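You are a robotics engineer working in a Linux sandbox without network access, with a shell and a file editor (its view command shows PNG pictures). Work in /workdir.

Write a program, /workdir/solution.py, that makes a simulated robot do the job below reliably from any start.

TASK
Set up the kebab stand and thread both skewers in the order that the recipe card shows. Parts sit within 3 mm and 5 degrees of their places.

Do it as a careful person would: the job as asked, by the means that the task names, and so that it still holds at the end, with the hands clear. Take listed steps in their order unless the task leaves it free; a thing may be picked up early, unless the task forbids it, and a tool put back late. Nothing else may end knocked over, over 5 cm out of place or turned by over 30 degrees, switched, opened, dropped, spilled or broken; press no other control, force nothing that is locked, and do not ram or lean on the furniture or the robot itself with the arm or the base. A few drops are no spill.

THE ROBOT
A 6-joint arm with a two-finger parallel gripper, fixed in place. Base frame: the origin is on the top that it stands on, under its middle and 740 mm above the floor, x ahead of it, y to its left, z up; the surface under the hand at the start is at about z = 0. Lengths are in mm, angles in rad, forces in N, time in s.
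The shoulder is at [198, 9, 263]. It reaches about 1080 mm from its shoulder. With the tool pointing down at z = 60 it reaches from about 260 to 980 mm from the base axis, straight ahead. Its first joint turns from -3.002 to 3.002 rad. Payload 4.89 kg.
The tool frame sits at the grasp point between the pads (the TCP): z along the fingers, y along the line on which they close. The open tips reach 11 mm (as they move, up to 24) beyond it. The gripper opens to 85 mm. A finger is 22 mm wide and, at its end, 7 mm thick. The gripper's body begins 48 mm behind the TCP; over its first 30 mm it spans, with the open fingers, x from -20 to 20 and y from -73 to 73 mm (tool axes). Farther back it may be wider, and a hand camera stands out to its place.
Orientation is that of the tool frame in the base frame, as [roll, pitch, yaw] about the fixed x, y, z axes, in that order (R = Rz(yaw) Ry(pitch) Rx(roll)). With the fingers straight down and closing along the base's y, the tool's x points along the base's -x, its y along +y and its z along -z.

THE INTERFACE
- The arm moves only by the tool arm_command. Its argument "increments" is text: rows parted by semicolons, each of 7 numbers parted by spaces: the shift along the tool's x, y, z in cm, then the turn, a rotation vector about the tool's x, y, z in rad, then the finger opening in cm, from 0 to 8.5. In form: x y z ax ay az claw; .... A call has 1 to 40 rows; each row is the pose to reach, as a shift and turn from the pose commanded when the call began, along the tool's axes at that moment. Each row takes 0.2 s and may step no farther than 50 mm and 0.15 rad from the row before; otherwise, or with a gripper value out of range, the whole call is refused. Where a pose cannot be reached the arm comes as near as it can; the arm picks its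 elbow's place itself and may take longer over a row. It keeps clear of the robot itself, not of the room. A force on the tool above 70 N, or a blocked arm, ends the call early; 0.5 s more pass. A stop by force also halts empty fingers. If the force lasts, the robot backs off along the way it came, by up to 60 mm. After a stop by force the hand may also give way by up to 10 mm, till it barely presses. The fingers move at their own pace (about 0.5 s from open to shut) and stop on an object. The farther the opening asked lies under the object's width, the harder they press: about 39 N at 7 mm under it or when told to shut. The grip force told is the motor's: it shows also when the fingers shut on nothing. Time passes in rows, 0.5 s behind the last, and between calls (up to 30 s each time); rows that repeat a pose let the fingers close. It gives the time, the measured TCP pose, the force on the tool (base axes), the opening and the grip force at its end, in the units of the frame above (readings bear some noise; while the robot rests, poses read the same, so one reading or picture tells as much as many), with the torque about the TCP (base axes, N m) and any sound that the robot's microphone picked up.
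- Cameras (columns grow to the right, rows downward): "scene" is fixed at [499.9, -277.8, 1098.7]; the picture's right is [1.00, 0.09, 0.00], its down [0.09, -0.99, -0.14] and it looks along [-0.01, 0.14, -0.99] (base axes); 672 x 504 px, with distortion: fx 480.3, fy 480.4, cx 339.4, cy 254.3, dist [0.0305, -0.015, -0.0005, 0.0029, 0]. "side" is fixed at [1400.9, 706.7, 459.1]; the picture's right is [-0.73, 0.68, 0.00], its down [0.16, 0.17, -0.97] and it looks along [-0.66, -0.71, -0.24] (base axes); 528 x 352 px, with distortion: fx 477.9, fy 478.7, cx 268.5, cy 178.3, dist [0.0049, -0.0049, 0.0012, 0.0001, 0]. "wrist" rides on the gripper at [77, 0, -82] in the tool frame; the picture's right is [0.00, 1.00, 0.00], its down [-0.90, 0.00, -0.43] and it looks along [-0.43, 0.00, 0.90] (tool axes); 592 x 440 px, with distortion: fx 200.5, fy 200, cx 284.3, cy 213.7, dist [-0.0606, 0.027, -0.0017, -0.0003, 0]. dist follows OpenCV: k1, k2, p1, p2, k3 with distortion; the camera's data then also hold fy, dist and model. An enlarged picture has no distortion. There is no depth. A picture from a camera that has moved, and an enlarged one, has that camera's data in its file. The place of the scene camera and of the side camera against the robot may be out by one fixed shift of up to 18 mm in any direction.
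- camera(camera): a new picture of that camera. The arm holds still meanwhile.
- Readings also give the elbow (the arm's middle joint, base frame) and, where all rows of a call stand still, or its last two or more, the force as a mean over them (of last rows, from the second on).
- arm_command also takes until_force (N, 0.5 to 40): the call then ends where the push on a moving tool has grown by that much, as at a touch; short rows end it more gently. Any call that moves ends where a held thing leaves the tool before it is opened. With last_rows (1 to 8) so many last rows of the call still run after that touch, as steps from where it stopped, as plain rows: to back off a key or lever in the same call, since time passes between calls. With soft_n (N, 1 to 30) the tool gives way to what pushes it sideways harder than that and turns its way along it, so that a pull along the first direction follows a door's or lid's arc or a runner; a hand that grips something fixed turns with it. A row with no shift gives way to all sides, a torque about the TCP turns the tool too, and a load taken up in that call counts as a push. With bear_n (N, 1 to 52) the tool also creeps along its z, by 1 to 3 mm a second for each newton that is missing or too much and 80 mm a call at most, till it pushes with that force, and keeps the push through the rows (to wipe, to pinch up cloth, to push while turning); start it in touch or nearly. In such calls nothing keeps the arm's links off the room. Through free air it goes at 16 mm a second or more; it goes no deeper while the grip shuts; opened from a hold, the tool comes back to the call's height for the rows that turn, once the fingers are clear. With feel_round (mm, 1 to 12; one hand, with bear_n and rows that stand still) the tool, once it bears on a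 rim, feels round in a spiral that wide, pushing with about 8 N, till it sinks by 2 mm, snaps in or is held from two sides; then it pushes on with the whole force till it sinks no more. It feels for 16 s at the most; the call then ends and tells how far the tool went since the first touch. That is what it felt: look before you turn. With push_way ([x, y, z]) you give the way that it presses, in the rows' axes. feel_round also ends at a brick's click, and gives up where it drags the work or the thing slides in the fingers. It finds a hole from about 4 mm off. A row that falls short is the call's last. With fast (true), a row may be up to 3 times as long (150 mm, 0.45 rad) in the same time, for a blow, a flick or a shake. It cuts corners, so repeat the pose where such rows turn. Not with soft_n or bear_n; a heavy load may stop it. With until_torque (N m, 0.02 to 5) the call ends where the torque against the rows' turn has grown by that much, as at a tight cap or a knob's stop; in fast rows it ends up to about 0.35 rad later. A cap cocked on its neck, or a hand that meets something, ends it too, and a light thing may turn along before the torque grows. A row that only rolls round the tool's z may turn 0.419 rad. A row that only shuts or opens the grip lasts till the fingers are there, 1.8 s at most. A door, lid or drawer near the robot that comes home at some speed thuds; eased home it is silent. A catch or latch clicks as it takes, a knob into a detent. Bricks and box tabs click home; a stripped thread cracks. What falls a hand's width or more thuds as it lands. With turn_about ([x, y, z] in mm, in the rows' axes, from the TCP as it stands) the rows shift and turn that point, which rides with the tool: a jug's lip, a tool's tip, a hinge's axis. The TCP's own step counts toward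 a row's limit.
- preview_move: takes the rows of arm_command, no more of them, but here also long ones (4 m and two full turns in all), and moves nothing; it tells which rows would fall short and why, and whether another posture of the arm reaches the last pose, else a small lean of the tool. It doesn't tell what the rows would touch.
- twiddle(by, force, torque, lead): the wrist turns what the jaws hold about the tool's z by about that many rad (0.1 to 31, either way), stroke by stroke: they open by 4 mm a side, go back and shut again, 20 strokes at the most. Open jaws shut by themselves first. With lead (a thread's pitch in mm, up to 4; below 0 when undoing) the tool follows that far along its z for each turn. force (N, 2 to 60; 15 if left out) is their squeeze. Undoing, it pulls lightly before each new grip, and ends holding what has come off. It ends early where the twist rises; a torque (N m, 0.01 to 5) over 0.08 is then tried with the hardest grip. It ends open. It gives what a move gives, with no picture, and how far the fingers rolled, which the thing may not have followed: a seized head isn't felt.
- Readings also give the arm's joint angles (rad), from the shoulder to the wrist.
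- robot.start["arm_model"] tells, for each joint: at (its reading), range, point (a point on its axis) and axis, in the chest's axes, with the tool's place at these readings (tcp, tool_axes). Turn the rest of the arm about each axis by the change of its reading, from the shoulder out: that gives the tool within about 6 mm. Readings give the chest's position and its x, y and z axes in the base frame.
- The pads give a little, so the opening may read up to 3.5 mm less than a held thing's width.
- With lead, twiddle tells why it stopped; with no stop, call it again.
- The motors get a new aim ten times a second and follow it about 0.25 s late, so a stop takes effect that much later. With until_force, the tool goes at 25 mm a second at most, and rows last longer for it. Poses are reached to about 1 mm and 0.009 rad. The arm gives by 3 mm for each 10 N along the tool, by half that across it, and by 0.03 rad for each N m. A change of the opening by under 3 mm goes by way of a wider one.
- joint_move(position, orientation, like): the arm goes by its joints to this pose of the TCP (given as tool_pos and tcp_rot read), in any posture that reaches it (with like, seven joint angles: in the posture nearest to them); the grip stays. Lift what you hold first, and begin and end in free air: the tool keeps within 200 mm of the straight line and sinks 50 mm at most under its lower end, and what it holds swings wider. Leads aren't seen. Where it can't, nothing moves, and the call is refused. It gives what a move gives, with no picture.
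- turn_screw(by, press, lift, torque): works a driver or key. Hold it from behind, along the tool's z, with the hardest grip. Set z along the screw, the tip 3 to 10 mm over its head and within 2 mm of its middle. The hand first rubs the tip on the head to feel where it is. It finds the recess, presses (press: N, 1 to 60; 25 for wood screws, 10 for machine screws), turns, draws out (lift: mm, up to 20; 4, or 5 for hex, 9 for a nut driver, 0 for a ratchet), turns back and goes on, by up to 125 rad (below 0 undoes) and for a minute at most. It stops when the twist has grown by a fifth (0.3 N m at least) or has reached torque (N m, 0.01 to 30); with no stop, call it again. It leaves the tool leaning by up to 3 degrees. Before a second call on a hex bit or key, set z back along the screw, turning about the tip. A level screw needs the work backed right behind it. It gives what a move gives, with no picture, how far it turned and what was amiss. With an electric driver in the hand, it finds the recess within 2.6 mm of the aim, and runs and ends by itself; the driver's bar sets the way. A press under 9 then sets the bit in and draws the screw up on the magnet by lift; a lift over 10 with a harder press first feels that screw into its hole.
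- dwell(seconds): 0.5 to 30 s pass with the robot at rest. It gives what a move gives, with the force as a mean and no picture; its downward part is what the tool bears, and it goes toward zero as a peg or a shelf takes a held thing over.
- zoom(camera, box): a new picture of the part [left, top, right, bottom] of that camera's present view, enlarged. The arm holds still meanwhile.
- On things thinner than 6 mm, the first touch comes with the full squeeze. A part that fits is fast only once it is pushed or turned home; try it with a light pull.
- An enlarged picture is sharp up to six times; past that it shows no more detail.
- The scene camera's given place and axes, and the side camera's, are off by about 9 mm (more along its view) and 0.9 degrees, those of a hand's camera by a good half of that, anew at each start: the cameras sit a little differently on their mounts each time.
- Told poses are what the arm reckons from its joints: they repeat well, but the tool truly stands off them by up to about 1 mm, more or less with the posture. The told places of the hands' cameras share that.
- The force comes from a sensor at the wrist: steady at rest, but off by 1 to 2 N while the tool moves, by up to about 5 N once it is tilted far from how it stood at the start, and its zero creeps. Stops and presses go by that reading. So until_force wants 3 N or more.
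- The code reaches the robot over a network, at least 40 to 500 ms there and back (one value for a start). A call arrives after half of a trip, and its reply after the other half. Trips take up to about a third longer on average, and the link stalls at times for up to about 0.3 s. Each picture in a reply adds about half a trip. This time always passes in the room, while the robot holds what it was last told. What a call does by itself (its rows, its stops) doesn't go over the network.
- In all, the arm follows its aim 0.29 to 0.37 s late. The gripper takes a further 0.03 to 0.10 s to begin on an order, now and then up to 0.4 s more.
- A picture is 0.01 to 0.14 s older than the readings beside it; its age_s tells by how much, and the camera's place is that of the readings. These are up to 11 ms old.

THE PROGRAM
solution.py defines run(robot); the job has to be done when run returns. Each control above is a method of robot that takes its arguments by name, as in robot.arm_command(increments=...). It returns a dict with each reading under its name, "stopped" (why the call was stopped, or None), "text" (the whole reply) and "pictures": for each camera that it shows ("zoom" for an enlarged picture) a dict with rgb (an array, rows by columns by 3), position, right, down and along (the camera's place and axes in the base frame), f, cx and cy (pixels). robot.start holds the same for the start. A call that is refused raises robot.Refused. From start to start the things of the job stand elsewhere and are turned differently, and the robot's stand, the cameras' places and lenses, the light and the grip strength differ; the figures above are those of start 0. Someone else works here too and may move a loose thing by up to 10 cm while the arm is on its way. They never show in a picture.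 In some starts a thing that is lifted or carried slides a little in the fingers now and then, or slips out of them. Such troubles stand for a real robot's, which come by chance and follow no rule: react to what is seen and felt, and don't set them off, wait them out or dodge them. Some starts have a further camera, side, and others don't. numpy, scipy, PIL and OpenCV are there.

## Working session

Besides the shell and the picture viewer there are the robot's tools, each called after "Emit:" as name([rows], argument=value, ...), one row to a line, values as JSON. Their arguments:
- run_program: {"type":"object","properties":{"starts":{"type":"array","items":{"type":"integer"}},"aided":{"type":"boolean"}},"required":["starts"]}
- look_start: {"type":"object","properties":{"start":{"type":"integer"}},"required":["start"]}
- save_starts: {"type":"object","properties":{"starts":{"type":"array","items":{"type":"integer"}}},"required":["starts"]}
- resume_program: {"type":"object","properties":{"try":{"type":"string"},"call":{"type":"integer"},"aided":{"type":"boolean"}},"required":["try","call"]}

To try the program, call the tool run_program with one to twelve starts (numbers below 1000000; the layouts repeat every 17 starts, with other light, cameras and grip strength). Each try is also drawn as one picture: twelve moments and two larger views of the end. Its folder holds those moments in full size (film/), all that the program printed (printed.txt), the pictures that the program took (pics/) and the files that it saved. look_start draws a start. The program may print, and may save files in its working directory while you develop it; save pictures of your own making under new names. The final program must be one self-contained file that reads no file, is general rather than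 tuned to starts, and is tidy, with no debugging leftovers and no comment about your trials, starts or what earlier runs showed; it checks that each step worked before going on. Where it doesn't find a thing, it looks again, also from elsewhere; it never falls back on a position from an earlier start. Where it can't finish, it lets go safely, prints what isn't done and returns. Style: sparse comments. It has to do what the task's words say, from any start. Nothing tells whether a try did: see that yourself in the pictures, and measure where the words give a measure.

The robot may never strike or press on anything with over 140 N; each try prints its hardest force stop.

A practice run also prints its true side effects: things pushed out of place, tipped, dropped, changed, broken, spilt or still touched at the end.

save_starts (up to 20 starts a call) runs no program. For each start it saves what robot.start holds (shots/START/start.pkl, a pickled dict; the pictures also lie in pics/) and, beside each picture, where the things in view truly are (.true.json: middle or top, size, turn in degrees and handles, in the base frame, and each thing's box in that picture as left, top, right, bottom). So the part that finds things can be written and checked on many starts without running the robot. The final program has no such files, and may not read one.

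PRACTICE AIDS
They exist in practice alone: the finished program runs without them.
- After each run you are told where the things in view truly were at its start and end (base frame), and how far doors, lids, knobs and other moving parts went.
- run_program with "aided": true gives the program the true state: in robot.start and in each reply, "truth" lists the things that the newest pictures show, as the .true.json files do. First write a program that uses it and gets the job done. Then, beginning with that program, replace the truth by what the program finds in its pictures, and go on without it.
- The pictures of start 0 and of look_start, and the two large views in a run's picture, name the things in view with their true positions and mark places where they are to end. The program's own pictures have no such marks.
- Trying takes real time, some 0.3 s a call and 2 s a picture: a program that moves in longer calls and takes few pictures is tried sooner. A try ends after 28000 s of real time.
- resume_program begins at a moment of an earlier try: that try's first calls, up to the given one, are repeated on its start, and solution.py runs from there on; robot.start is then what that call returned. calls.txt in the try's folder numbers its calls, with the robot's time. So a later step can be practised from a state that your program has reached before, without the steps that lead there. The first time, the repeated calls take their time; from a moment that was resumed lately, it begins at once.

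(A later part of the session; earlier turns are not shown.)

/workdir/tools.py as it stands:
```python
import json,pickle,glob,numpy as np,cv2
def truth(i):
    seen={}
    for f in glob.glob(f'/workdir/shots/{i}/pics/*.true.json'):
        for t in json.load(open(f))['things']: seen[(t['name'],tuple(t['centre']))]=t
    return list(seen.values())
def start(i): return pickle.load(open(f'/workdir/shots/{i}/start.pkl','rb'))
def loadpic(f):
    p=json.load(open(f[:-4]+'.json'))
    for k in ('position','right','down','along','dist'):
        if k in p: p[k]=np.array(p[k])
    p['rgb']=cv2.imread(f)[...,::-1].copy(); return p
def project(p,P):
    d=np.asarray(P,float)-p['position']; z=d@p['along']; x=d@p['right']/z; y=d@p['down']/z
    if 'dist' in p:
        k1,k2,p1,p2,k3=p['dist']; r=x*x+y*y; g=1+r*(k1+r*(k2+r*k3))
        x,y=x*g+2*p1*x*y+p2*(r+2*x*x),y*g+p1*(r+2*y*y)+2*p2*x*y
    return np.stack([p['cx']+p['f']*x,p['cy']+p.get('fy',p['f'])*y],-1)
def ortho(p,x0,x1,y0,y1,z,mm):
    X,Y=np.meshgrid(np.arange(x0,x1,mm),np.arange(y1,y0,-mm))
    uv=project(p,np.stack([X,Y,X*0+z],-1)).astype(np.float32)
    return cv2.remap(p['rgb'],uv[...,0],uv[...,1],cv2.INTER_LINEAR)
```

Emit:
run_program(starts=[37,39,40,41,42,43,45,46,47,48,49,50], aided=true)

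```text
start 37: the program ran to its end; ended at 462 s after 216 calls; force stops 0; side effects: none; picture: runs/019_start37/film.png
truly, at the start (base frame, mm): iron kebab stand middle [345.0, -308.0, 18.0], turned -47.0 degrees; drip trough middle [321.0, -105.0, 9.0], turned -144.0 degrees; steel skewer middle [261.0, 47.0, 77.0], turned 164.0 degrees; baby potato middle [532.0, -288.0, 14.0], turned -8.0 degrees; shallot chunk middle [400.0, -171.0, 12.0], turned 148.0 degrees; zucchini round middle [797.0, -346.0, 10.0], turned 149.0 degrees; cherry tomato middle [597.0, -540.0, 24.0], turned 66.0 degrees; steel skewer middle [239.0, -30.0, 77.0], turned 164.0 degrees; baby potato middle [741.0, -305.0, 14.0], turned -160.0 degrees; shallot chunk middle [425.0, -432.0, 12.0], turned 23.0 degrees; zucchini round middle [479.0, -85.0, 10.0], turned -121.0 degrees; cherry tomato middle [553.0, -633.0, 14.0], turned -152.0 degrees; skewer holder middle [250.0, 9.0, 13.0], turned 164.0 degrees; white prep board middle [587.0, -431.0, 5.0], turned 135.0 degrees
truly, at the end (base frame, mm): iron kebab stand middle [345.0, -308.0, 18.0], turned -47.0 degrees; drip trough middle [346.0, -309.0, 21.0], turned 133.0 degrees; steel skewer middle [311.0, -271.0, 87.0], turned -162.0 degrees; baby potato middle [379.0, -345.0, 53.0], turned -32.0 degrees; shallot chunk middle [379.0, -345.0, 79.0], turned 136.0 degrees; zucchini round middle [311.0, -271.0, 101.0], turned 111.0 degrees; cherry tomato middle [311.0, -271.0, 125.0], turned 60.0 degrees; steel skewer middle [379.0, -344.0, 87.0], turned -123.0 degrees; baby potato middle [312.0, -271.0, 53.0], turned -174.0 degrees; shallot chunk middle [312.0, -271.0, 79.0], turned 14.0 degrees; zucchini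 round middle [379.0, -344.0, 101.0], turned -160.0 degrees; cherry tomato middle [379.0, -344.0, 125.0], turned 167.0 degrees; kebab recipe card middle [310.0, -559.0, 133.0], turned 135.0 degrees; skewer holder middle [250.0, 9.0, 13.0], turned 164.0 degrees; white prep board middle [587.0, -431.0, 5.0], turned 135.0 degrees
 #128 inspect shallot FAIL 0.06/121 moved [ 0.7  4.5 -0. ] lean 0 err [-24.7 -23.5   0. ] tilt 0 
shallot: it is not where it was
real 769 calls 216

start 39: the program ran to its end; ended at 721 s after 403 calls; force stops 0; side effects: none; picture: runs/019_start39/film.png
truly, at the start (base frame, mm): iron kebab stand middle [496.0, -137.0, 18.0], turned -88.0 degrees; drip trough middle [295.0, -109.0, 9.0], turned -84.0 degrees; steel skewer middle [201.0, -140.0, 77.0], turned 156.0 degrees; baby potato middle [532.0, -306.0, 14.0], turned -65.0 degrees; shallot chunk middle [763.0, -403.0, 12.0], turned 180.0 degrees; zucchini round middle [891.0, -235.0, 10.0], turned -58.0 degrees; cherry tomato middle [840.0, -383.0, 14.0], turned -85.0 degrees; steel skewer middle [168.0, -213.0, 77.0], turned 156.0 degrees; baby potato middle [317.0, -282.0, 14.0], turned -27.0 degrees; shallot chunk middle [836.0, -174.0, 12.0], turned 87.0 degrees; zucchini round middle [731.0, -214.0, 20.0], turned -22.0 degrees; cherry tomato middle [468.0, -286.0, 14.0], turned 167.0 degrees
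truly, at the end (base frame, mm): iron kebab stand middle [496.0, -138.0, 18.0], turned -88.0 degrees; drip trough middle [496.0, -138.0, 21.0], turned -87.0 degrees; steel skewer middle [498.0, -187.0, 87.0], turned -11.0 degrees; baby potato middle [498.0, -188.0, 53.0], turned -67.0 degrees; shallot chunk middle [494.0, -87.0, 79.0], turned 77.0 degrees; zucchini round middle [493.0, -88.0, 101.0], turned -49.0 degrees; cherry tomato middle [494.0, -88.0, 125.0], turned 179.0 degrees; steel skewer middle [493.0, -88.0, 87.0], turned 9.0 degrees; baby potato middle [494.0, -88.0, 53.0], turned 15.0 degrees; shallot chunk middle [498.0, -186.0, 79.0], turned 68.0 degrees; zucchini round middle [498.0, -187.0, 101.0], turned -40.0 degrees; cherry tomato middle [498.0, -187.0, 125.0], turned -178.0 degrees; white prep board middle [720.0, -190.0, 5.0], turned -180.0 degrees; kebab recipe card middle [445.0, -452.0, 133.0], turned 180.0 degrees; skewer holder middle [184.0, -178.0, 13.0], turned 156.0 degrees
tand FAIL 0.00/0 moved [0. 0. 0.] lean 0 err [0.9 1.8 0. ] tilt 0 
 #57 inspect_stand stand FAIL 0.00/0 moved [0. 0. 0.] lean 0 err [0.9 1.6 0. ] tilt 0 
trough: it does not come to rest over its place
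 #64 inspect_stand stand FAIL 0.00/0 moved [0. 0. 0.] lean 0 err [1.1 1.8 0. ] tilt 0 
 #70 inspect_stand stand FAIL 0.00/34 moved [-0.7 -0.1 -0. ] lean 0 err [1.6 1.8 0. ] tilt 0 
 #76 inspect_stand stand FAIL 0.00/33 moved [ 0.7  0.  -0. ] lean 0 err [0.2 1.7 0. ] tilt 0 
 #82 inspect_stand stand FAIL 0.00/31 moved [-0.6 -0.  -0. ] lean 0 err [1.6 1.9 0. ] tilt 0 
trough: it does not come to rest over its place
 #102 inspect_stand stand FAIL 0.00/16 moved [-0.5 -0.  -0. ] lean 0 err [1.2 1.9 0. ] tilt 0 
 #108 inspect_stand stand FAIL 0.00/34 moved [-0.5 -0.1 -0. ] lean 0 err [1.4 1.8 0. ] tilt 0 
 #114 inspect_stand stand FAIL 0.00/0 moved [0. 0. 0.] lean 0 err [1.  1.7 0. ] tilt 0 
trough: it does not come to rest over its place
 #124 inspect_stand stand FAIL 0.00/32 moved [-0.5 -0.  -0. ] lean 0 err [1.  0.6 0. ] tilt 0 
 #130 inspect_stand stand FAIL 0.00/0 moved [0. 0. 0.] lean 0 err [0.8 1.8 0. ] tilt 0 
 #136 inspect_stand stand FAIL 0.00/29 moved [-0.4 -0.1 -0. ] lean 0 err [1.3 1.9 0. ] tilt 0 
 #142 inspect_stand stand FAIL 0.00/0 moved [0. 0. 0.] lean 0 err [1.  1.7 0. ] tilt 0 
trough: it does not come to rest over its place
 #149 inspect_stand stand FAIL 0.00/0 moved [0. 0. 0.] lean 0 err [0.8 1.8 0. ] tilt 0 
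 #155 inspect_stand stand FAIL 0.00/0 moved [0. 0. 0.] lean 0 err [1.  1.9 0. ] tilt 0 
 #161 inspect_stand stand FAIL 0.00/33 moved [-1. -0. -0.] lean 0 err [1.9 1.9 0. ] tilt 0 
 #167 inspect_stand stand FAIL 0.00/29 moved [-0.5  0.3 -0. ] lean 0 err [1.3 1.7 0. ] tilt 0 
trough: it does not come to rest over its place
 #187 inspect_stand stand FAIL 0.00/0 moved [0. 0. 0.] lean 0 err [1.  1.9 0. ] tilt 0 
 #193 inspect_stand stand FAIL 0.00/0 moved [0. 0. 0.] lean 0 err [0.9 1.7 0. ] tilt 0 
 #199 inspect_stand stand FAIL 0.00/0 moved [0. 0. 0.] lean 0 err [0.9 1.5 0. ] tilt 0 
 #205 inspect_stand stand FAIL 0.00/33 moved [-1.4  0.3 -0. ] lean 0 err [2.3 1.4 0. ] tilt 0 
trough: it does not come to rest over its place
 #212 inspect_stand stand FAIL 0.00/33 moved [-1.1  0.3 -0. ] lean 0 err [1.8 1.6 0. ] tilt 0 
 #218 inspect_stand stand FAIL 0.00/32 moved [-1.8  0.3 -0.1] lean 0 err [2.8 1.5 0.1] tilt 0 
   #227 stop: stopped in row 4: it sank and bears again, or is held from two sides;  57.9 30.9 [-0.5, -0.3, 0.8]
real 1159 calls 403

start 40: the program ran to its end; ended at 457 s after 220 calls; force stops 0; side effects: none; picture: runs/019_start40/film.png
truly, at the start (base frame, mm): iron kebab stand middle [434.0, -168.0, 18.0], turned -30.0 degrees; drip trough middle [262.0, -349.0, 9.0], turned -93.0 degrees; steel skewer middle [175.0, -170.0, 77.0], turned 173.0 degrees; baby potato middle [806.0, -361.0, 14.0], turned -91.0 degrees; shallot chunk middle [680.0, 0.0, 12.0], turned 69.0 degrees; zucchini round middle [530.0, -388.0, 10.0], turned -163.0 degrees; cherry tomato middle [647.0, -543.0, 14.0], turned -172.0 degrees; steel skewer middle [165.0, -249.0, 77.0], turned 173.0 degrees; baby potato middle [648.0, -193.0, 24.0], turned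 113.0 degrees; shallot chunk middle [674.0, -276.0, 22.0], turned 152.0 degrees; zucchini round middle [831.0, -213.0, 10.0], turned -127.0 degrees; cherry tomato middle [809.0, -420.0, 14.0], turned 125.0 degrees; kebab recipe card middle [360.0, -570.0, 133.0], turned -180.0 degrees; white prep board middle [670.0, -290.0, 5.0], turned -180.0 degrees; skewer holder middle [170.0, -209.0, 13.0], turned 173.0 degrees
truly, at the end (base frame, mm): iron kebab stand middle [434.0, -168.0, 18.0], turned -30.0 degrees; drip trough middle [434.0, -168.0, 21.0], turned -30.0 degrees; steel skewer middle [390.0, -144.0, 87.0], turned 15.0 degrees; baby potato middle [390.0, -143.0, 53.0], turned -113.0 degrees; shallot chunk middle [390.0, -144.0, 79.0], turned 24.0 degrees; zucchini round middle [477.0, -193.0, 101.0], turned -157.0 degrees; cherry tomato middle [390.0, -143.0, 125.0], turned 109.0 degrees; steel skewer middle [477.0, -193.0, 87.0], turned 13.0 degrees; baby potato middle [477.0, -193.0, 53.0], turned 117.0 degrees; shallot chunk middle [478.0, -193.0, 79.0], turned 141.0 degrees; zucchini round middle [390.0, -144.0, 101.0], turned -138.0 degrees; cherry tomato middle [477.0, -193.0, 125.0], turned 139.0 degrees; skewer holder middle [170.0, -210.0, 13.0], turned 173.0 degrees; white prep board middle [670.0, -290.0, 5.0], turned -180.0 degrees
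real 808 calls 220

start 41: the program ran to its end; ended at 417 s after 203 calls; force stops 0; side effects: none; picture: runs/019_start41/film.png
truly, at the start (base frame, mm): iron kebab stand middle [499.0, -240.0, 18.0], turned 24.0 degrees; drip trough middle [301.0, -229.0, 9.0], turned -81.0 degrees; steel skewer middle [175.0, -123.0, 77.0], turned -180.0 degrees; baby potato middle [671.0, -54.0, 14.0], turned -119.0 degrees; shallot chunk middle [803.0, -185.0, 22.0], turned -9.0 degrees; zucchini round middle [444.0, -375.0, 10.0], turned 144.0 degrees; cherry tomato middle [876.0, -446.0, 14.0], turned 35.0 degrees; steel skewer middle [175.0, -203.0, 77.0], turned -180.0 degrees; baby potato middle [347.0, -382.0, 14.0], turned 80.0 degrees; shallot chunk middle [549.0, -31.0, 12.0], turned 111.0 degrees; zucchini round middle [672.0, -374.0, 20.0], turned 56.0 degrees; cherry tomato middle [543.0, -389.0, 14.0], turned -172.0 degrees; skewer holder middle [175.0, -163.0, 13.0], turned -180.0 degrees; white prep board middle [720.0, -290.0, 5.0], turned 180.0 degrees; kebab recipe card middle [530.0, -555.0, 133.0], turned -179.0 degrees
truly, at the end (base frame, mm): iron kebab stand middle [499.0, -240.0, 18.0], turned 24.0 degrees; drip trough middle [499.0, -240.0, 21.0], turned 24.0 degrees; steel skewer middle [544.0, -220.0, 87.0], turned 15.0 degrees; baby potato middle [544.0, -220.0, 53.0], turned -135.0 degrees; shallot chunk middle [544.0, -219.0, 79.0], turned -15.0 degrees; zucchini round middle [453.0, -260.0, 101.0], turned 159.0 degrees; cherry tomato middle [543.0, -220.0, 125.0], turned -178.0 degrees; steel skewer middle [453.0, -261.0, 87.0], turned 65.0 degrees; baby potato middle [452.0, -261.0, 53.0], turned 89.0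 degrees; shallot chunk middle [452.0, -261.0, 79.0], turned 79.0 degrees; zucchini round middle [545.0, -219.0, 101.0], turned 56.0 degrees; cherry tomato middle [453.0, -261.0, 125.0], turned -170.0 degrees; white prep board middle [720.0, -290.0, 5.0], turned 180.0 degrees; kebab recipe card middle [530.0, -555.0, 133.0], turned -179.0 degrees; skewer holder middle [175.0, -163.0, 13.0], turned -180.0 degrees
real 726 calls 203

start 42: the program ran to its end; ended at 394 s after 211 calls; force stops 0; side effects: none; picture: runs/019_start42/film.png
truly, at the start (base frame, mm): iron kebab stand middle [431.0, -278.0, 18.0], turned -2.0 degrees; drip trough middle [499.0, -22.0, 9.0], turned 127.0 degrees; steel skewer middle [206.0, -129.0, 77.0], turned -179.0 degrees; baby potato middle [744.0, -66.0, 24.0], turned -44.0 degrees; shallot chunk middle [839.0, -260.0, 12.0], turned 100.0 degrees; zucchini round middle [756.0, -386.0, 10.0], turned 170.0 degrees; cherry tomato middle [586.0, -257.0, 14.0], turned 176.0 degrees; steel skewer middle [207.0, -209.0, 77.0], turned -179.0 degrees; baby potato middle [832.0, -407.0, 14.0], turned -106.0 degrees; shallot chunk middle [676.0, -164.0, 22.0], turned 50.0 degrees; zucchini round middle [890.0, -102.0, 10.0], turned 177.0 degrees; cherry tomato middle [385.0, -149.0, 14.0], turned 3.0 degrees; kebab recipe card middle [486.0, -458.0, 133.0], turned -179.0 degrees; skewer holder middle [207.0, -169.0, 13.0], turned -179.0 degrees
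truly, at the end (base frame, mm): iron kebab stand middle [431.0, -278.0, 18.0], turned -2.0 degrees; drip trough middle [432.0, -278.0, 21.0], turned 178.0 degrees; steel skewer middle [481.0, -279.0, 87.0], turned -71.0 degrees; baby potato middle [380.0, -275.0, 53.0], turned -82.0 degrees; shallot chunk middle [481.0, -280.0, 79.0], turned 82.0 degrees; zucchini round middle [380.0, -277.0, 101.0], turned 95.0 degrees; cherry tomato middle [481.0, -279.0, 125.0], turned 172.0 degrees; steel skewer middle [381.0, -276.0, 87.0], turned 70.0 degrees; baby potato middle [482.0, -279.0, 53.0], turned 144.0 degrees; shallot chunk middle [380.0, -276.0, 79.0], turned 18.0 degrees; zucchini round middle [481.0, -280.0, 101.0], turned 127.0 degrees; cherry tomato middle [381.0, -276.0, 125.0], turned -13.0 degrees; kebab recipe card middle [486.0, -458.0, 133.0], turned -179.0 degrees; white prep board middle [716.0, -171.0, 5.0], turned -180.0 degrees; skewer holder middle [207.0, -169.0, 13.0], turned -179.0 degrees
real 678 calls 211

start 43: the program ran to its end; ended at 633 s after 346 calls; force stops 0; side effects: none; picture: runs/019_start43/film.png
truly, at the start (base frame, mm): iron kebab stand middle [93.0, 430.0, 18.0], turned -68.0 degrees; drip trough middle [300.0, 480.0, 9.0], turned -96.0 degrees; steel skewer middle [233.0, 174.0, 77.0], turned -128.0 degrees; baby potato middle [156.0, 588.0, 14.0], turned 54.0 degrees; shallot chunk middle [65.0, 580.0, 12.0], turned -25.0 degrees; zucchini round middle [211.0, 889.0, 10.0], turned 80.0 degrees; cherry tomato middle [292.0, 864.0, 14.0], turned -73.0 degrees; steel skewer middle [296.0, 125.0, 77.0], turned -128.0 degrees; baby potato middle [426.0, 848.0, 14.0], turned 71.0 degrees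; shallot chunk middle [581.0, 718.0, 12.0], turned 174.0 degrees; zucchini round middle [400.0, 557.0, 10.0], turned -48.0 degrees; cherry tomato middle [213.0, 480.0, 14.0], turned 3.0 degrees; kebab recipe card middle [563.0, 408.0, 133.0], turned -87.0 degrees; skewer holder middle [265.0, 150.0, 13.0], turned -128.0 degrees
truly, at the end (base frame, mm): iron kebab stand middle [93.0, 430.0, 18.0], turned -68.0 degrees; drip trough middle [92.0, 430.0, 21.0], turned -68.0 degrees; steel skewer middle [74.0, 477.0, 87.0], turned -145.0 degrees; baby potato middle [112.0, 384.0, 53.0], turned 84.0 degrees; shallot chunk middle [111.0, 384.0, 79.0], turned -28.0 degrees; zucchini round middle [74.0, 477.0, 101.0], turned 74.0 degrees; cherry tomato middle [292.0, 864.0, 14.0], turned -73.0 degrees; steel skewer middle [111.0, 384.0, 87.0], turned 129.0 degrees; baby potato middle [75.0, 477.0, 53.0], turned -109.0 degrees; shallot chunk middle [74.0, 476.0, 79.0], turned 120.0 degrees; zucchini round middle [111.0, 384.0, 101.0], turned -35.0 degrees; cherry tomato middle [214.0, 485.0, 14.0], turned 10.0 degrees; skewer holder middle [229.0, 438.0, 13.0], turned -100.0 degrees; white prep board middle [290.0, 720.0, 5.0], turned -90.0 degrees; kebab recipe card middle [563.0, 408.0, 133.0], turned -87.0 degrees
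   #66 stop: stopped in row 12: the held thing left the tool; the commanded pose is 0.0 34.7 [0.0, -0.6, 1.7]
skewer: it slipped from the fingers
 #98 inspect_load potato ok 0.75/72 moved [-3.3 -3.  -2.5] lean 15 err [3.2 5.1 2.3] tilt 0 grip 37.6 16.6N
potato: it did not go on
potato: it did not go on
potato: it did not go on
 #147 inspect_load potato FAIL 0.43/69 moved [-1.  -1.5 -1.5] lean 2 err [0.6 2.7 1.8] tilt 0 grip 35.2 12.6N
potato: it does not show in the fingers
 #150 inspect_load potato ok 0.66/70 moved [-0.9 -3.6 -1.1] lean 8 err [0.3 4.6 0.4] tilt 0 grip 35.2 12.8N
potato: it did not go on
potato: it did not go on
 #183 inspect_load potato ok 0.46/71 moved [ 0.1 -2.6 -1.7] lean 3 err [1.4 3.  1.5] tilt 1 grip 35.2 9.8N
 #192 inspect potato FAIL 0.27/84 moved [ 3.9 -5.7 -0.1] lean 0 err [-59.9 -70.3  39.1] tilt 0 
potato: it is not where it was
 #198 inspect potato FAIL 0.29/84 moved [-3.3  1.7 -0.1] lean 0 err [-172.7  -41.7   39.1] tilt 0 
potato: it is not where it was
tomato: it is not between the fingers
tomato: it is not between the fingers
tomato: it is not between the fingers
tomato: it is not between the fingers
tomato: it is not between the fingers
tomato: it is not between the fingers
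tomato: it is not between the fingers
tomato: it is not between the fingers
tomato: it is not between the fingers
tomato: it is not between the fingers
gave up on the tomato
Not done: tomato, tomato
real 1049 calls 346

start 45: the program ran to its end; ended at 440 s after 237 calls; force stops 0; side effects: none; picture: runs/019_start45/film.png
truly, at the start (base frame, mm): iron kebab stand middle [198.0, -496.0, 18.0], turned 71.0 degrees; drip trough middle [91.0, -392.0, 9.0], turned -140.0 degrees; steel skewer middle [-11.0, -290.0, 77.0], turned 98.0 degrees; baby potato middle [389.0, -846.0, 14.0], turned -139.0 degrees; shallot chunk middle [296.0, -701.0, 22.0], turned -85.0 degrees; zucchini round middle [267.0, -875.0, 18.0], turned 113.0 degrees; cherry tomato middle [304.0, -563.0, 15.0], turned -71.0 degrees; steel skewer middle [-90.0, -300.0, 77.0], turned 98.0 degrees; baby potato middle [42.0, -579.0, 14.0], turned -40.0 degrees; shallot chunk middle [478.0, -489.0, 12.0], turned -87.0 degrees; zucchini round middle [193.0, -754.0, 20.0], turned 15.0 degrees; cherry tomato middle [98.0, -678.0, 14.0], turned 121.0 degrees; white prep board middle [293.0, -716.0, 5.0], turned 136.0 degrees; kebab recipe card middle [-54.0, -755.0, 133.0], turned 135.0 degrees; skewer holder middle [-50.0, -295.0, 13.0], turned 98.0 degrees
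truly, at the end (base frame, mm): iron kebab stand middle [198.0, -495.0, 18.0], turned 73.0 degrees; drip trough middle [198.0, -495.0, 21.0], turned -106.0 degrees; steel skewer middle [183.0, -542.0, 87.0], turned 151.0 degrees; baby potato middle [213.0, -446.0, 53.0], turned 49.0 degrees; shallot chunk middle [213.0, -446.0, 79.0], turned -87.0 degrees; zucchini round middle [213.0, -447.0, 101.0], turned -68.0 degrees; cherry tomato middle [213.0, -446.0, 125.0], turned -26.0 degrees; steel skewer middle [213.0, -447.0, 87.0], turned 155.0 degrees; baby potato middle [184.0, -542.0, 53.0], turned -16.0 degrees; shallot chunk middle [183.0, -541.0, 79.0], turned -115.0 degrees; zucchini round middle [183.0, -543.0, 101.0], turned 16.0 degrees; cherry tomato middle [183.0, -543.0, 125.0], turned 125.0 degrees; white prep board middle [293.0, -716.0, 5.0], turned 136.0 degrees; skewer holder middle [-50.0, -295.0, 13.0], turned 98.0 degrees; kebab recipe card middle [-54.0, -755.0, 133.0], turned 135.0 degrees
 #39 sits trough ok 0.54/249 moved [-1.7  1.4  1. ] lean 0 err [ 0.5 -1.2 -0.2] tilt 0 
   preview: would fall short: row 30 (row 30: the arm would meet the robot's body; short by 5.0 mm and 4.852 rad; another posture of
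 #185 inspect_stand stand FAIL 0.00/0 moved [0. 0. 0.] lean 0 err [-0.7 -0.   0. ] tilt 0 
 #218 inspect tomato ok 0.83/84 moved [ 1.5 -0.6  2.7] lean 49 err [-1.5 -0.4 -1.2] tilt 50 
 #221 inspect tomato ok 0.74/84 moved [-1.  -0.2 -0. ] lean 49 err [-0.6 -0.2 -1.2] tilt 50 
real 782 calls 237

start 46: the program ran to its end; ended at 558 s after 237 calls; force stops 0; side effects: none; picture: runs/019_start46/film.png
truly, at the start (base frame, mm): iron kebab stand middle [496.0, -131.0, 18.0], turned -163.0 degrees; drip trough middle [307.0, -292.0, 9.0], turned -89.0 degrees; steel skewer middle [169.0, -211.0, 77.0], turned -163.0 degrees; baby potato middle [888.0, -256.0, 14.0], turned 80.0 degrees; shallot chunk middle [760.0, -383.0, 22.0], turned -142.0 degrees; zucchini round middle [757.0, -486.0, 10.0], turned -57.0 degrees; cherry tomato middle [558.0, -261.0, 14.0], turned -127.0 degrees; steel skewer middle [192.0, -287.0, 77.0], turned -163.0 degrees; baby potato middle [493.0, -355.0, 14.0], turned -141.0 degrees; shallot chunk middle [446.0, -261.0, 12.0], turned -89.0 degrees; zucchini round middle [586.0, -333.0, 10.0], turned -94.0 degrees; cherry tomato middle [425.0, -322.0, 14.0], turned -28.0 degrees; white prep board middle [720.0, -290.0, 5.0], turned -180.0 degrees
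truly, at the end (base frame, mm): iron kebab stand middle [496.0, -131.0, 18.0], turned -163.0 degrees; drip trough middle [496.0, -131.0, 21.0], turned -163.0 degrees; steel skewer middle [235.0, -338.0, 8.0], turned -18.0 degrees; baby potato middle [888.0, -256.0, 14.0], turned 80.0 degrees; shallot chunk middle [760.0, -383.0, 22.0], turned -142.0 degrees; zucchini round middle [757.0, -486.0, 10.0], turned -57.0 degrees; cherry tomato middle [558.0, -261.0, 14.0], turned -127.0 degrees; steel skewer middle [448.0, -146.0, 87.0], turned -106.0 degrees; baby potato middle [493.0, -355.0, 14.0], turned -141.0 degrees; shallot chunk middle [446.0, -261.0, 12.0], turned -89.0 degrees; zucchini round middle [586.0, -333.0, 10.0], turned -94.0 degrees; cherry tomato middle [425.0, -322.0, 14.0], turned -28.0 degrees; kebab recipe card middle [480.0, -569.0, 133.0], turned -180.0 degrees; white prep board middle [720.0, -290.0, 5.0], turned -180.0 degrees
   #63 stop: stopped in row 23: the held thing left the tool; the commanded pose is 0.0 22.7 [0.5, 0.0, -0.3]
   #63 heard: thud
skewer: it slipped from the fingers
skewer: no skewer is to be seen
skewer: no skewer is to be seen
skewer: no skewer is to be seen
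skewer: no skewer is to be seen
skewer: no skewer is to be seen
skewer: no skewer is to be seen
skewer: no skewer is to be seen
skewer: no skewer is to be seen
skewer: no skewer is to be seen
gave up on the skewer
Not done: skewer, potato, potato, shallot, shallot, zucchini, zucchini, tomato, tomato
real 819 calls 237

start 47: the program ran to its end; ended at 389 s after 217 calls; force stops 0; side effects: none; picture: runs/019_start47/film.png
truly, at the start (base frame, mm): iron kebab stand middle [477.0, -128.0, 18.0], turned -113.0 degrees; drip trough middle [297.0, -280.0, 9.0], turned -83.0 degrees; steel skewer middle [169.0, -147.0, 77.0], turned -155.0 degrees; baby potato middle [731.0, -308.0, 24.0], turned 120.0 degrees; shallot chunk middle [897.0, -309.0, 12.0], turned 38.0 degrees; zucchini round middle [445.0, -375.0, 10.0], turned -137.0 degrees; cherry tomato middle [544.0, -386.0, 14.0], turned -24.0 degrees; steel skewer middle [202.0, -220.0, 77.0], turned -155.0 degrees; baby potato middle [399.0, -281.0, 14.0], turned -97.0 degrees; shallot chunk middle [552.0, -328.0, 12.0], turned -170.0 degrees; zucchini round middle [629.0, -242.0, 20.0], turned 62.0 degrees; cherry tomato middle [730.0, -37.0, 14.0], turned -58.0 degrees; white prep board middle [711.0, -302.0, 5.0], turned -177.0 degrees
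truly, at the end (base frame, mm): iron kebab stand middle [477.0, -128.0, 18.0], turned -113.0 degrees; drip trough middle [477.0, -128.0, 21.0], turned -113.0 degrees; steel skewer middle [496.0, -82.0, 87.0], turned 62.0 degrees; baby potato middle [497.0, -82.0, 53.0], turned 117.0 degrees; shallot chunk middle [495.0, -81.0, 79.0], turned -126.0 degrees; zucchini round middle [458.0, -174.0, 101.0], turned -124.0 degrees; cherry tomato middle [458.0, -174.0, 125.0], turned -5.0 degrees; steel skewer middle [457.0, -174.0, 87.0], turned 92.0 degrees; baby potato middle [458.0, -174.0, 53.0], turned -93.0 degrees; shallot chunk middle [458.0, -173.0, 79.0], turned -163.0 degrees; zucchini round middle [495.0, -82.0, 101.0], turned 161.0 degrees; cherry tomato middle [496.0, -82.0, 125.0], turned -64.0 degrees; white prep board middle [711.0, -302.0, 5.0], turned -177.0 degrees; skewer holder middle [186.0, -184.0, 13.0], turned -155.0 degrees
 #130 inspect shallot FAIL 0.21/132 moved [2.8 2.2 4.1] lean 50 err [44.2 22.9 -4.1] tilt 0 
shallot: it is not between the fingers
 #134 inspect shallot FAIL 0.04/132 moved [-0.1  0.5 -0. ] lean 0 err [47.1 24.6  0. ] tilt 0 
shallot: it is not where it was
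real 732 calls 217

start 48: the program ran to its end; ended at 374 s after 206 calls; force stops 0; side effects: none; picture: runs/019_start48/film.png
truly, at the start (base frame, mm): iron kebab stand middle [453.0, -279.0, 18.0], turned 175.0 degrees; drip trough middle [277.0, -267.0, 9.0], turned -101.0 degrees; steel skewer middle [141.0, -359.0, 77.0], turned -156.0 degrees; baby potato middle [759.0, -526.0, 14.0], turned -147.0 degrees; shallot chunk middle [677.0, -330.0, 22.0], turned 63.0 degrees; zucchini round middle [591.0, -397.0, 10.0], turned 69.0 degrees; cherry tomato middle [473.0, -137.0, 14.0], turned 162.0 degrees; steel skewer middle [173.0, -432.0, 77.0], turned -156.0 degrees; baby potato middle [372.0, -399.0, 14.0], turned 31.0 degrees; shallot chunk middle [726.0, -107.0, 12.0], turned 143.0 degrees; zucchini round middle [475.0, -421.0, 10.0], turned -22.0 degrees; cherry tomato middle [826.0, -341.0, 14.0], turned -100.0 degrees
truly, at the end (base frame, mm): iron kebab stand middle [453.0, -279.0, 18.0], turned 175.0 degrees; drip trough middle [454.0, -279.0, 21.0], turned 175.0 degrees; steel skewer middle [403.0, -275.0, 87.0], turned 118.0 degrees; baby potato middle [404.0, -274.0, 53.0], turned 144.0 degrees; shallot chunk middle [503.0, -284.0, 79.0], turned 48.0 degrees; zucchini round middle [404.0, -276.0, 101.0], turned 61.0 degrees; cherry tomato middle [503.0, -284.0, 125.0], turned 151.0 degrees; steel skewer middle [503.0, -284.0, 87.0], turned -112.0 degrees; baby potato middle [503.0, -285.0, 53.0], turned 60.0 degrees; shallot chunk middle [404.0, -275.0, 79.0], turned 106.0 degrees; zucchini round middle [503.0, -284.0, 101.0], turned -8.0 degrees; cherry tomato middle [404.0, -274.0, 125.0], turned -119.0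 degrees; kebab recipe card middle [488.0, -569.0, 133.0], turned 178.0 degrees; skewer holder middle [157.0, -395.0, 13.0], turned -156.0 degrees; white prep board middle [720.0, -290.0, 5.0], turned 180.0 degrees
real 612 calls 206

start 49: the program ran to its end; ended at 394 s after 229 calls; force stops 0; side effects: none; picture: runs/019_start49/film.png
truly, at the start (base frame, mm): iron kebab stand middle [288.0, 510.0, 18.0], turned -90.0 degrees; drip trough middle [362.0, 72.0, 9.0], turned 171.0 degrees; steel skewer middle [120.0, 205.0, 77.0], turned -99.0 degrees; baby potato middle [106.0, 428.0, 14.0], turned 175.0 degrees; shallot chunk middle [91.0, 818.0, 12.0], turned -48.0 degrees; zucchini round middle [379.0, 666.0, 20.0], turned 83.0 degrees; cherry tomato middle [291.0, 844.0, 14.0], turned -11.0 degrees; steel skewer middle [199.0, 193.0, 77.0], turned -99.0 degrees; baby potato middle [217.0, 830.0, 14.0], turned 18.0 degrees; shallot chunk middle [131.0, 584.0, 12.0], turned -32.0 degrees; zucchini round middle [382.0, 579.0, 10.0], turned -124.0 degrees; cherry tomato middle [400.0, 430.0, 14.0], turned -24.0 degrees; skewer holder middle [159.0, 199.0, 13.0], turned -99.0 degrees; kebab recipe card middle [555.0, 522.0, 133.0], turned -89.0 degrees
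truly, at the end (base frame, mm): iron kebab stand middle [288.0, 510.0, 18.0], turned -90.0 degrees; drip trough middle [288.0, 510.0, 21.0], turned -89.0 degrees; steel skewer middle [288.0, 559.0, 87.0], turned -14.0 degrees; baby potato middle [288.0, 460.0, 53.0], turned 160.0 degrees; shallot chunk middle [287.0, 560.0, 79.0], turned -75.0 degrees; zucchini round middle [289.0, 559.0, 101.0], turned 83.0 degrees; cherry tomato middle [289.0, 559.0, 125.0], turned -29.0 degrees; steel skewer middle [289.0, 460.0, 87.0], turned 1.0 degrees; baby potato middle [288.0, 560.0, 53.0], turned -2.0 degrees; shallot chunk middle [289.0, 460.0, 79.0], turned -61.0 degrees; zucchini round middle [288.0, 460.0, 101.0], turned -120.0 degrees; cherry tomato middle [289.0, 460.0, 125.0], turned -20.0 degrees; white prep board middle [290.0, 720.0, 5.0], turned -90.0 degrees; kebab recipe card middle [555.0, 522.0, 133.0], turned -89.0 degrees
   preview: would fall short: row 27 (row 27: the arm would meet the robot's body; short by 11.0 mm and 5.131 rad; another posture o
   preview: would fall short: row 27 (row 27: the arm would meet the robot's body; short by 14.0 mm and 4.73 rad; another posture of
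   preview: would fall short: row 28 (row 28: the arm would meet the robot's body; short by 12.0 mm and 5.131 rad; another posture o
   preview: would fall short: row 27 (row 27: the arm would meet the robot's body; short by 11.0 mm and 5.009 rad; another posture o
   preview: would fall short: row 27 (row 27: the arm would meet the robot's body; short by 13.0 mm and 4.852 rad; another posture o
   preview: would fall short: row 27 (row 27: the arm would meet the robot's body; short by 13.0 mm and 5.131 rad; another posture o
real 689 calls 229

start 50: the program ran to its end; ended at 510 s after 246 calls; force stops 0; side effects: none; picture: runs/019_start50/film.png
truly, at the start (base frame, mm): iron kebab stand middle [492.0, -188.0, 18.0], turned -73.0 degrees; drip trough middle [320.0, -190.0, 9.0], turned -119.0 degrees; steel skewer middle [194.0, -181.0, 77.0], turned 152.0 degrees; baby potato middle [641.0, -149.0, 24.0], turned 33.0 degrees; shallot chunk middle [834.0, -167.0, 12.0], turned 174.0 degrees; zucchini round middle [829.0, -257.0, 10.0], turned -68.0 degrees; cherry tomato middle [539.0, -359.0, 14.0], turned -52.0 degrees; steel skewer middle [156.0, -251.0, 77.0], turned 152.0 degrees; baby potato middle [751.0, -297.0, 24.0], turned -61.0 degrees; shallot chunk middle [744.0, -461.0, 12.0], turned 163.0 degrees; zucchini round middle [739.0, -547.0, 10.0], turned -44.0 degrees; cherry tomato middle [870.0, -315.0, 14.0], turned 176.0 degrees; skewer holder middle [175.0, -216.0, 13.0], turned 152.0 degrees; white prep board middle [699.0, -261.0, 5.0], turned -178.0 degrees
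truly, at the end (base frame, mm): iron kebab stand middle [492.0, -188.0, 18.0], turned -73.0 degrees; drip trough middle [492.0, -189.0, 21.0], turned -73.0 degrees; steel skewer middle [477.0, -141.0, 87.0], turned 25.0 degrees; baby potato middle [507.0, -236.0, 53.0], turned 22.0 degrees; shallot chunk middle [478.0, -140.0, 79.0], turned 144.0 degrees; zucchini round middle [506.0, -237.0, 101.0], turned -81.0 degrees; cherry tomato middle [477.0, -140.0, 125.0], turned -51.0 degrees; steel skewer middle [506.0, -236.0, 87.0], turned 69.0 degrees; baby potato middle [477.0, -141.0, 53.0], turned -50.0 degrees; shallot chunk middle [507.0, -236.0, 79.0], turned 163.0 degrees; zucchini round middle [477.0, -141.0, 101.0], turned -121.0 degrees; cherry tomato middle [507.0, -237.0, 125.0], turned 174.0 degrees; white prep board middle [699.0, -261.0, 5.0], turned -178.0 degrees; skewer holder middle [175.0, -216.0, 13.0], turned 152.0 degrees; kebab recipe card middle [458.0, -548.0, 133.0], turned -178.0 degrees
 #28 inspect_load trough ok 0.82/226 moved [-0.2 -0.1 -7. ] lean 0 err [ 0.1 -0.6 -0. ] tilt 0 grip 58.1 25.0N
 #146 inspect zucchini FAIL 0.87/132 moved [ 0.1 -0.1  0.1] lean 0 err [ 0.6 -1.  -0.4] tilt 0 
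zucchini: it is not between the fingers
 #153 inspect zucchini FAIL 0.88/132 moved [-0.1 -0.1  0.1] lean 0 err [ 0.6 -0.7 -0.6] tilt 0 
zucchini: it is not between the fingers
 #160 inspect zucchini FAIL 0.88/132 moved [ 0.2 -0.2  0.1] lean 0 err [ 0.5 -0.6 -0.8] tilt 0 
zucchini: it is not between the fingers
   #207 stop: stopped in row 8: the held thing left the tool; the commanded pose is  24.4 0.0 [-0.4, -0.3, 0.3]
   #207 heard: thud
tomato: it slipped from the fingers
real 864 calls 246
```

```bash
cd /workdir
sed -n 1,32p runs/019_start43/trace.txt | cut -c1-160; sed -n 40,75p runs/019_start43/calls.txt | cut -c1-140
```

```text
#17 things: bo/16 ca/21 st/1 ho/5 tr/13 sk/5 sk/5 po/4 po/19 sh/3 sh/17 zu/20 zu/13 to/5 to/20 C [-2.2 -8.1  6.5 -0.8 -0.1  0.6]
['potato', 'shallot', 'zucchini', 'tomato']
 #22 inspect trough ok 0.81/280 moved [-0.2  0.4  1.2] lean 0 err [-1.2  2.5 -0.7] tilt 0 
 #25 inspect trough ok 0.78/280 moved [ 0.7 -0.1  0.1] lean 0 err [-1.9  2.6 -0.9] tilt 0 
 #30 inspect_load trough ok 0.77/273 moved [1.2 1.2 0.1] lean 0 err [-1.   1.4 -1.8] tilt 0 grip 58.0 38.5N
 #31 inspect_stand stand ok 0.86/74 moved [ 2.4  0.6 -0.1] lean 0 err [-1.   1.2  0.1] tilt 0 
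   #33 stop: stopped in row 7: the force on the tool changed by as much as was aske 58.0 38.9 [0.4, -0.8, -0.6]
 #36 sits trough ok 0.78/280 moved [-0.7 -0.6  2.3] lean 0 err [-1.2  1.7 -1.7] tilt 0 
 #39 inspect skewer ok 0.77/96 moved [-0.4  2.   0. ] lean 0 err [-0.4 -0.   0.5] tilt 0 
 #42 inspect skewer ok 0.78/86 moved [ 0.7 -0.2 -0.1] lean 1 err [-1.2  0.1  0.6] tilt 0 
 #48 inspect_load skewer ok 0.68/73 moved [-1.8 -2.6  2.4] lean 0 err [ 1.3  2.8 -2.6] tilt 1 grip 4.8 39.0N
 #49 inspect_stand stand ok 0.83/164 moved [-2.4 -1.   0.4] lean 0 err [ 1.5  2.3 -0.4] tilt 0 
   #51 stop: stopped in row 6: the force on the tool changed by as much as was aske 4.8 39.3 [0.4, 0.2, 2.1]
 #54 sits skewer ok 0.69/96 moved [0.7 0.5 0.5] lean 1 err [ 1.4  2.9 -0.3] tilt 0 
 #58 inspect skewer ok 0.74/96 moved [ 1.4  0.7 -0.1] lean 0 err [0.3 1.7 0.6] tilt 0 
 #61 inspect skewer ok 0.77/86 moved [ 0.2 -0.8 -0.1] lean 1 err [0.  2.6 0.6] tilt 0 
   #66 stop: stopped in row 12: the held thing left the tool; the commanded pose is 0.0 34.7 [0.0, -0.6, 1.7]
skewer: it slipped from the fingers
 #74 inspect skewer ok 0.79/90 moved [-0.1 -2.  -0.1] lean 0 err [2.4 3.  0.6] tilt 0 
 #77 inspect skewer ok 0.79/83 moved [-0.4 -0.  -0.2] lean 0 err [2.9 3.1 0.8] tilt 0 
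 #82 inspect_load skewer ok 0.64/75 moved [-2.9  0.5  1.2] lean 0 err [ 1.9  2.2 -0.3] tilt 0 grip 4.8 39.7N
 #83 inspect_stand stand ok 0.90/127 moved [-1.4  0.2  0.2] lean 0 err [ 2.9  2.1 -0.2] tilt 0 
   #85 stop: stopped in row 6: the force on the tool changed by as much as was aske 4.8 39.5 [-0.4, -1.2, 1.9]
 #88 sits skewer ok 0.73/90 moved [0.3 0.5 0.3] lean 1 err [2.3 2.7 0.1] tilt 0 
 #91 inspect potato ok 0.69/84 moved [ 0.2 -0.4  0.6] lean 0 err [ 2.8  2.1 -0.6] tilt 0 
 #94 inspect potato ok 0.68/84 moved [-0.4 -0.2 -0. ] lean 0 err [ 3.2  2.3 -0.6] tilt 0 
 #98 inspect_load potato ok 0.75/72 moved [-3.3 -3.  -2.5] lean 15 err [3.2 5.1 2.3] tilt 0 grip 37.6 16.6N
 #99 inspect_stand stand ok 0.93/138 moved [1.3 0.8 0.1] lean 0 err [ 1.6  1.3 -0.1] tilt 0 
 #102 inspect_load potato ok 0.73/72 moved [ 0.7 -0.5 -0.1] lean 2 err [4.1 2.4 2.7] tilt 15 grip 37.6 16.2N
 #103 inspect_stand stand ok 0.90/128 moved [-0.1  0.3  0.1] lean 0 err [ 1.6  0.9 -0.1] tilt 0 
   #105 stop: stopped in row 3: the force on the tool changed by as much as was aske 37.6 16.7 [0.1, -1.3, 1.0]
 #111 inspect_stand stand ok 0.83/168 moved [0.7 0.4 0.1] lean 0 err [ 0.9  0.5 -0.1] tilt 0 
40 83.6 s arm_command
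41 86.4 s arm_command
42 86.7 s zoom
43 88.3 s arm_command
44 89.7 s arm_command
45 91.3 s arm_command
46 91.6 s preview_move
47 96.2 s arm_command
48 96.5 s zoom
49 97.0 s zoom
50 98.2 s arm_command
51 100.3 s arm_command
52 101.8 s arm_command
53 103.4 s arm_command
54 103.7 s zoom
55 107.7 s preview_move
56 110.6 s arm_command
57 110.8 s camera
58 111.8 s zoom
59 115.0 s arm_command
60 118.0 s arm_command
61 118.2 s zoom
62 119.9 s arm_command
63 121.3 s arm_command
64 122.8 s arm_command
65 123.0 s preview_move
66 126.4 s arm_command
67 128.2 s dwell
68 130.2 s dwell
69 133.4 s arm_command
70 133.7 s camera
71 134.9 s camera
72 138.5 s arm_command
73 138.7 s camera
74 139.7 s zoom
75 141.1 s arm_command
```

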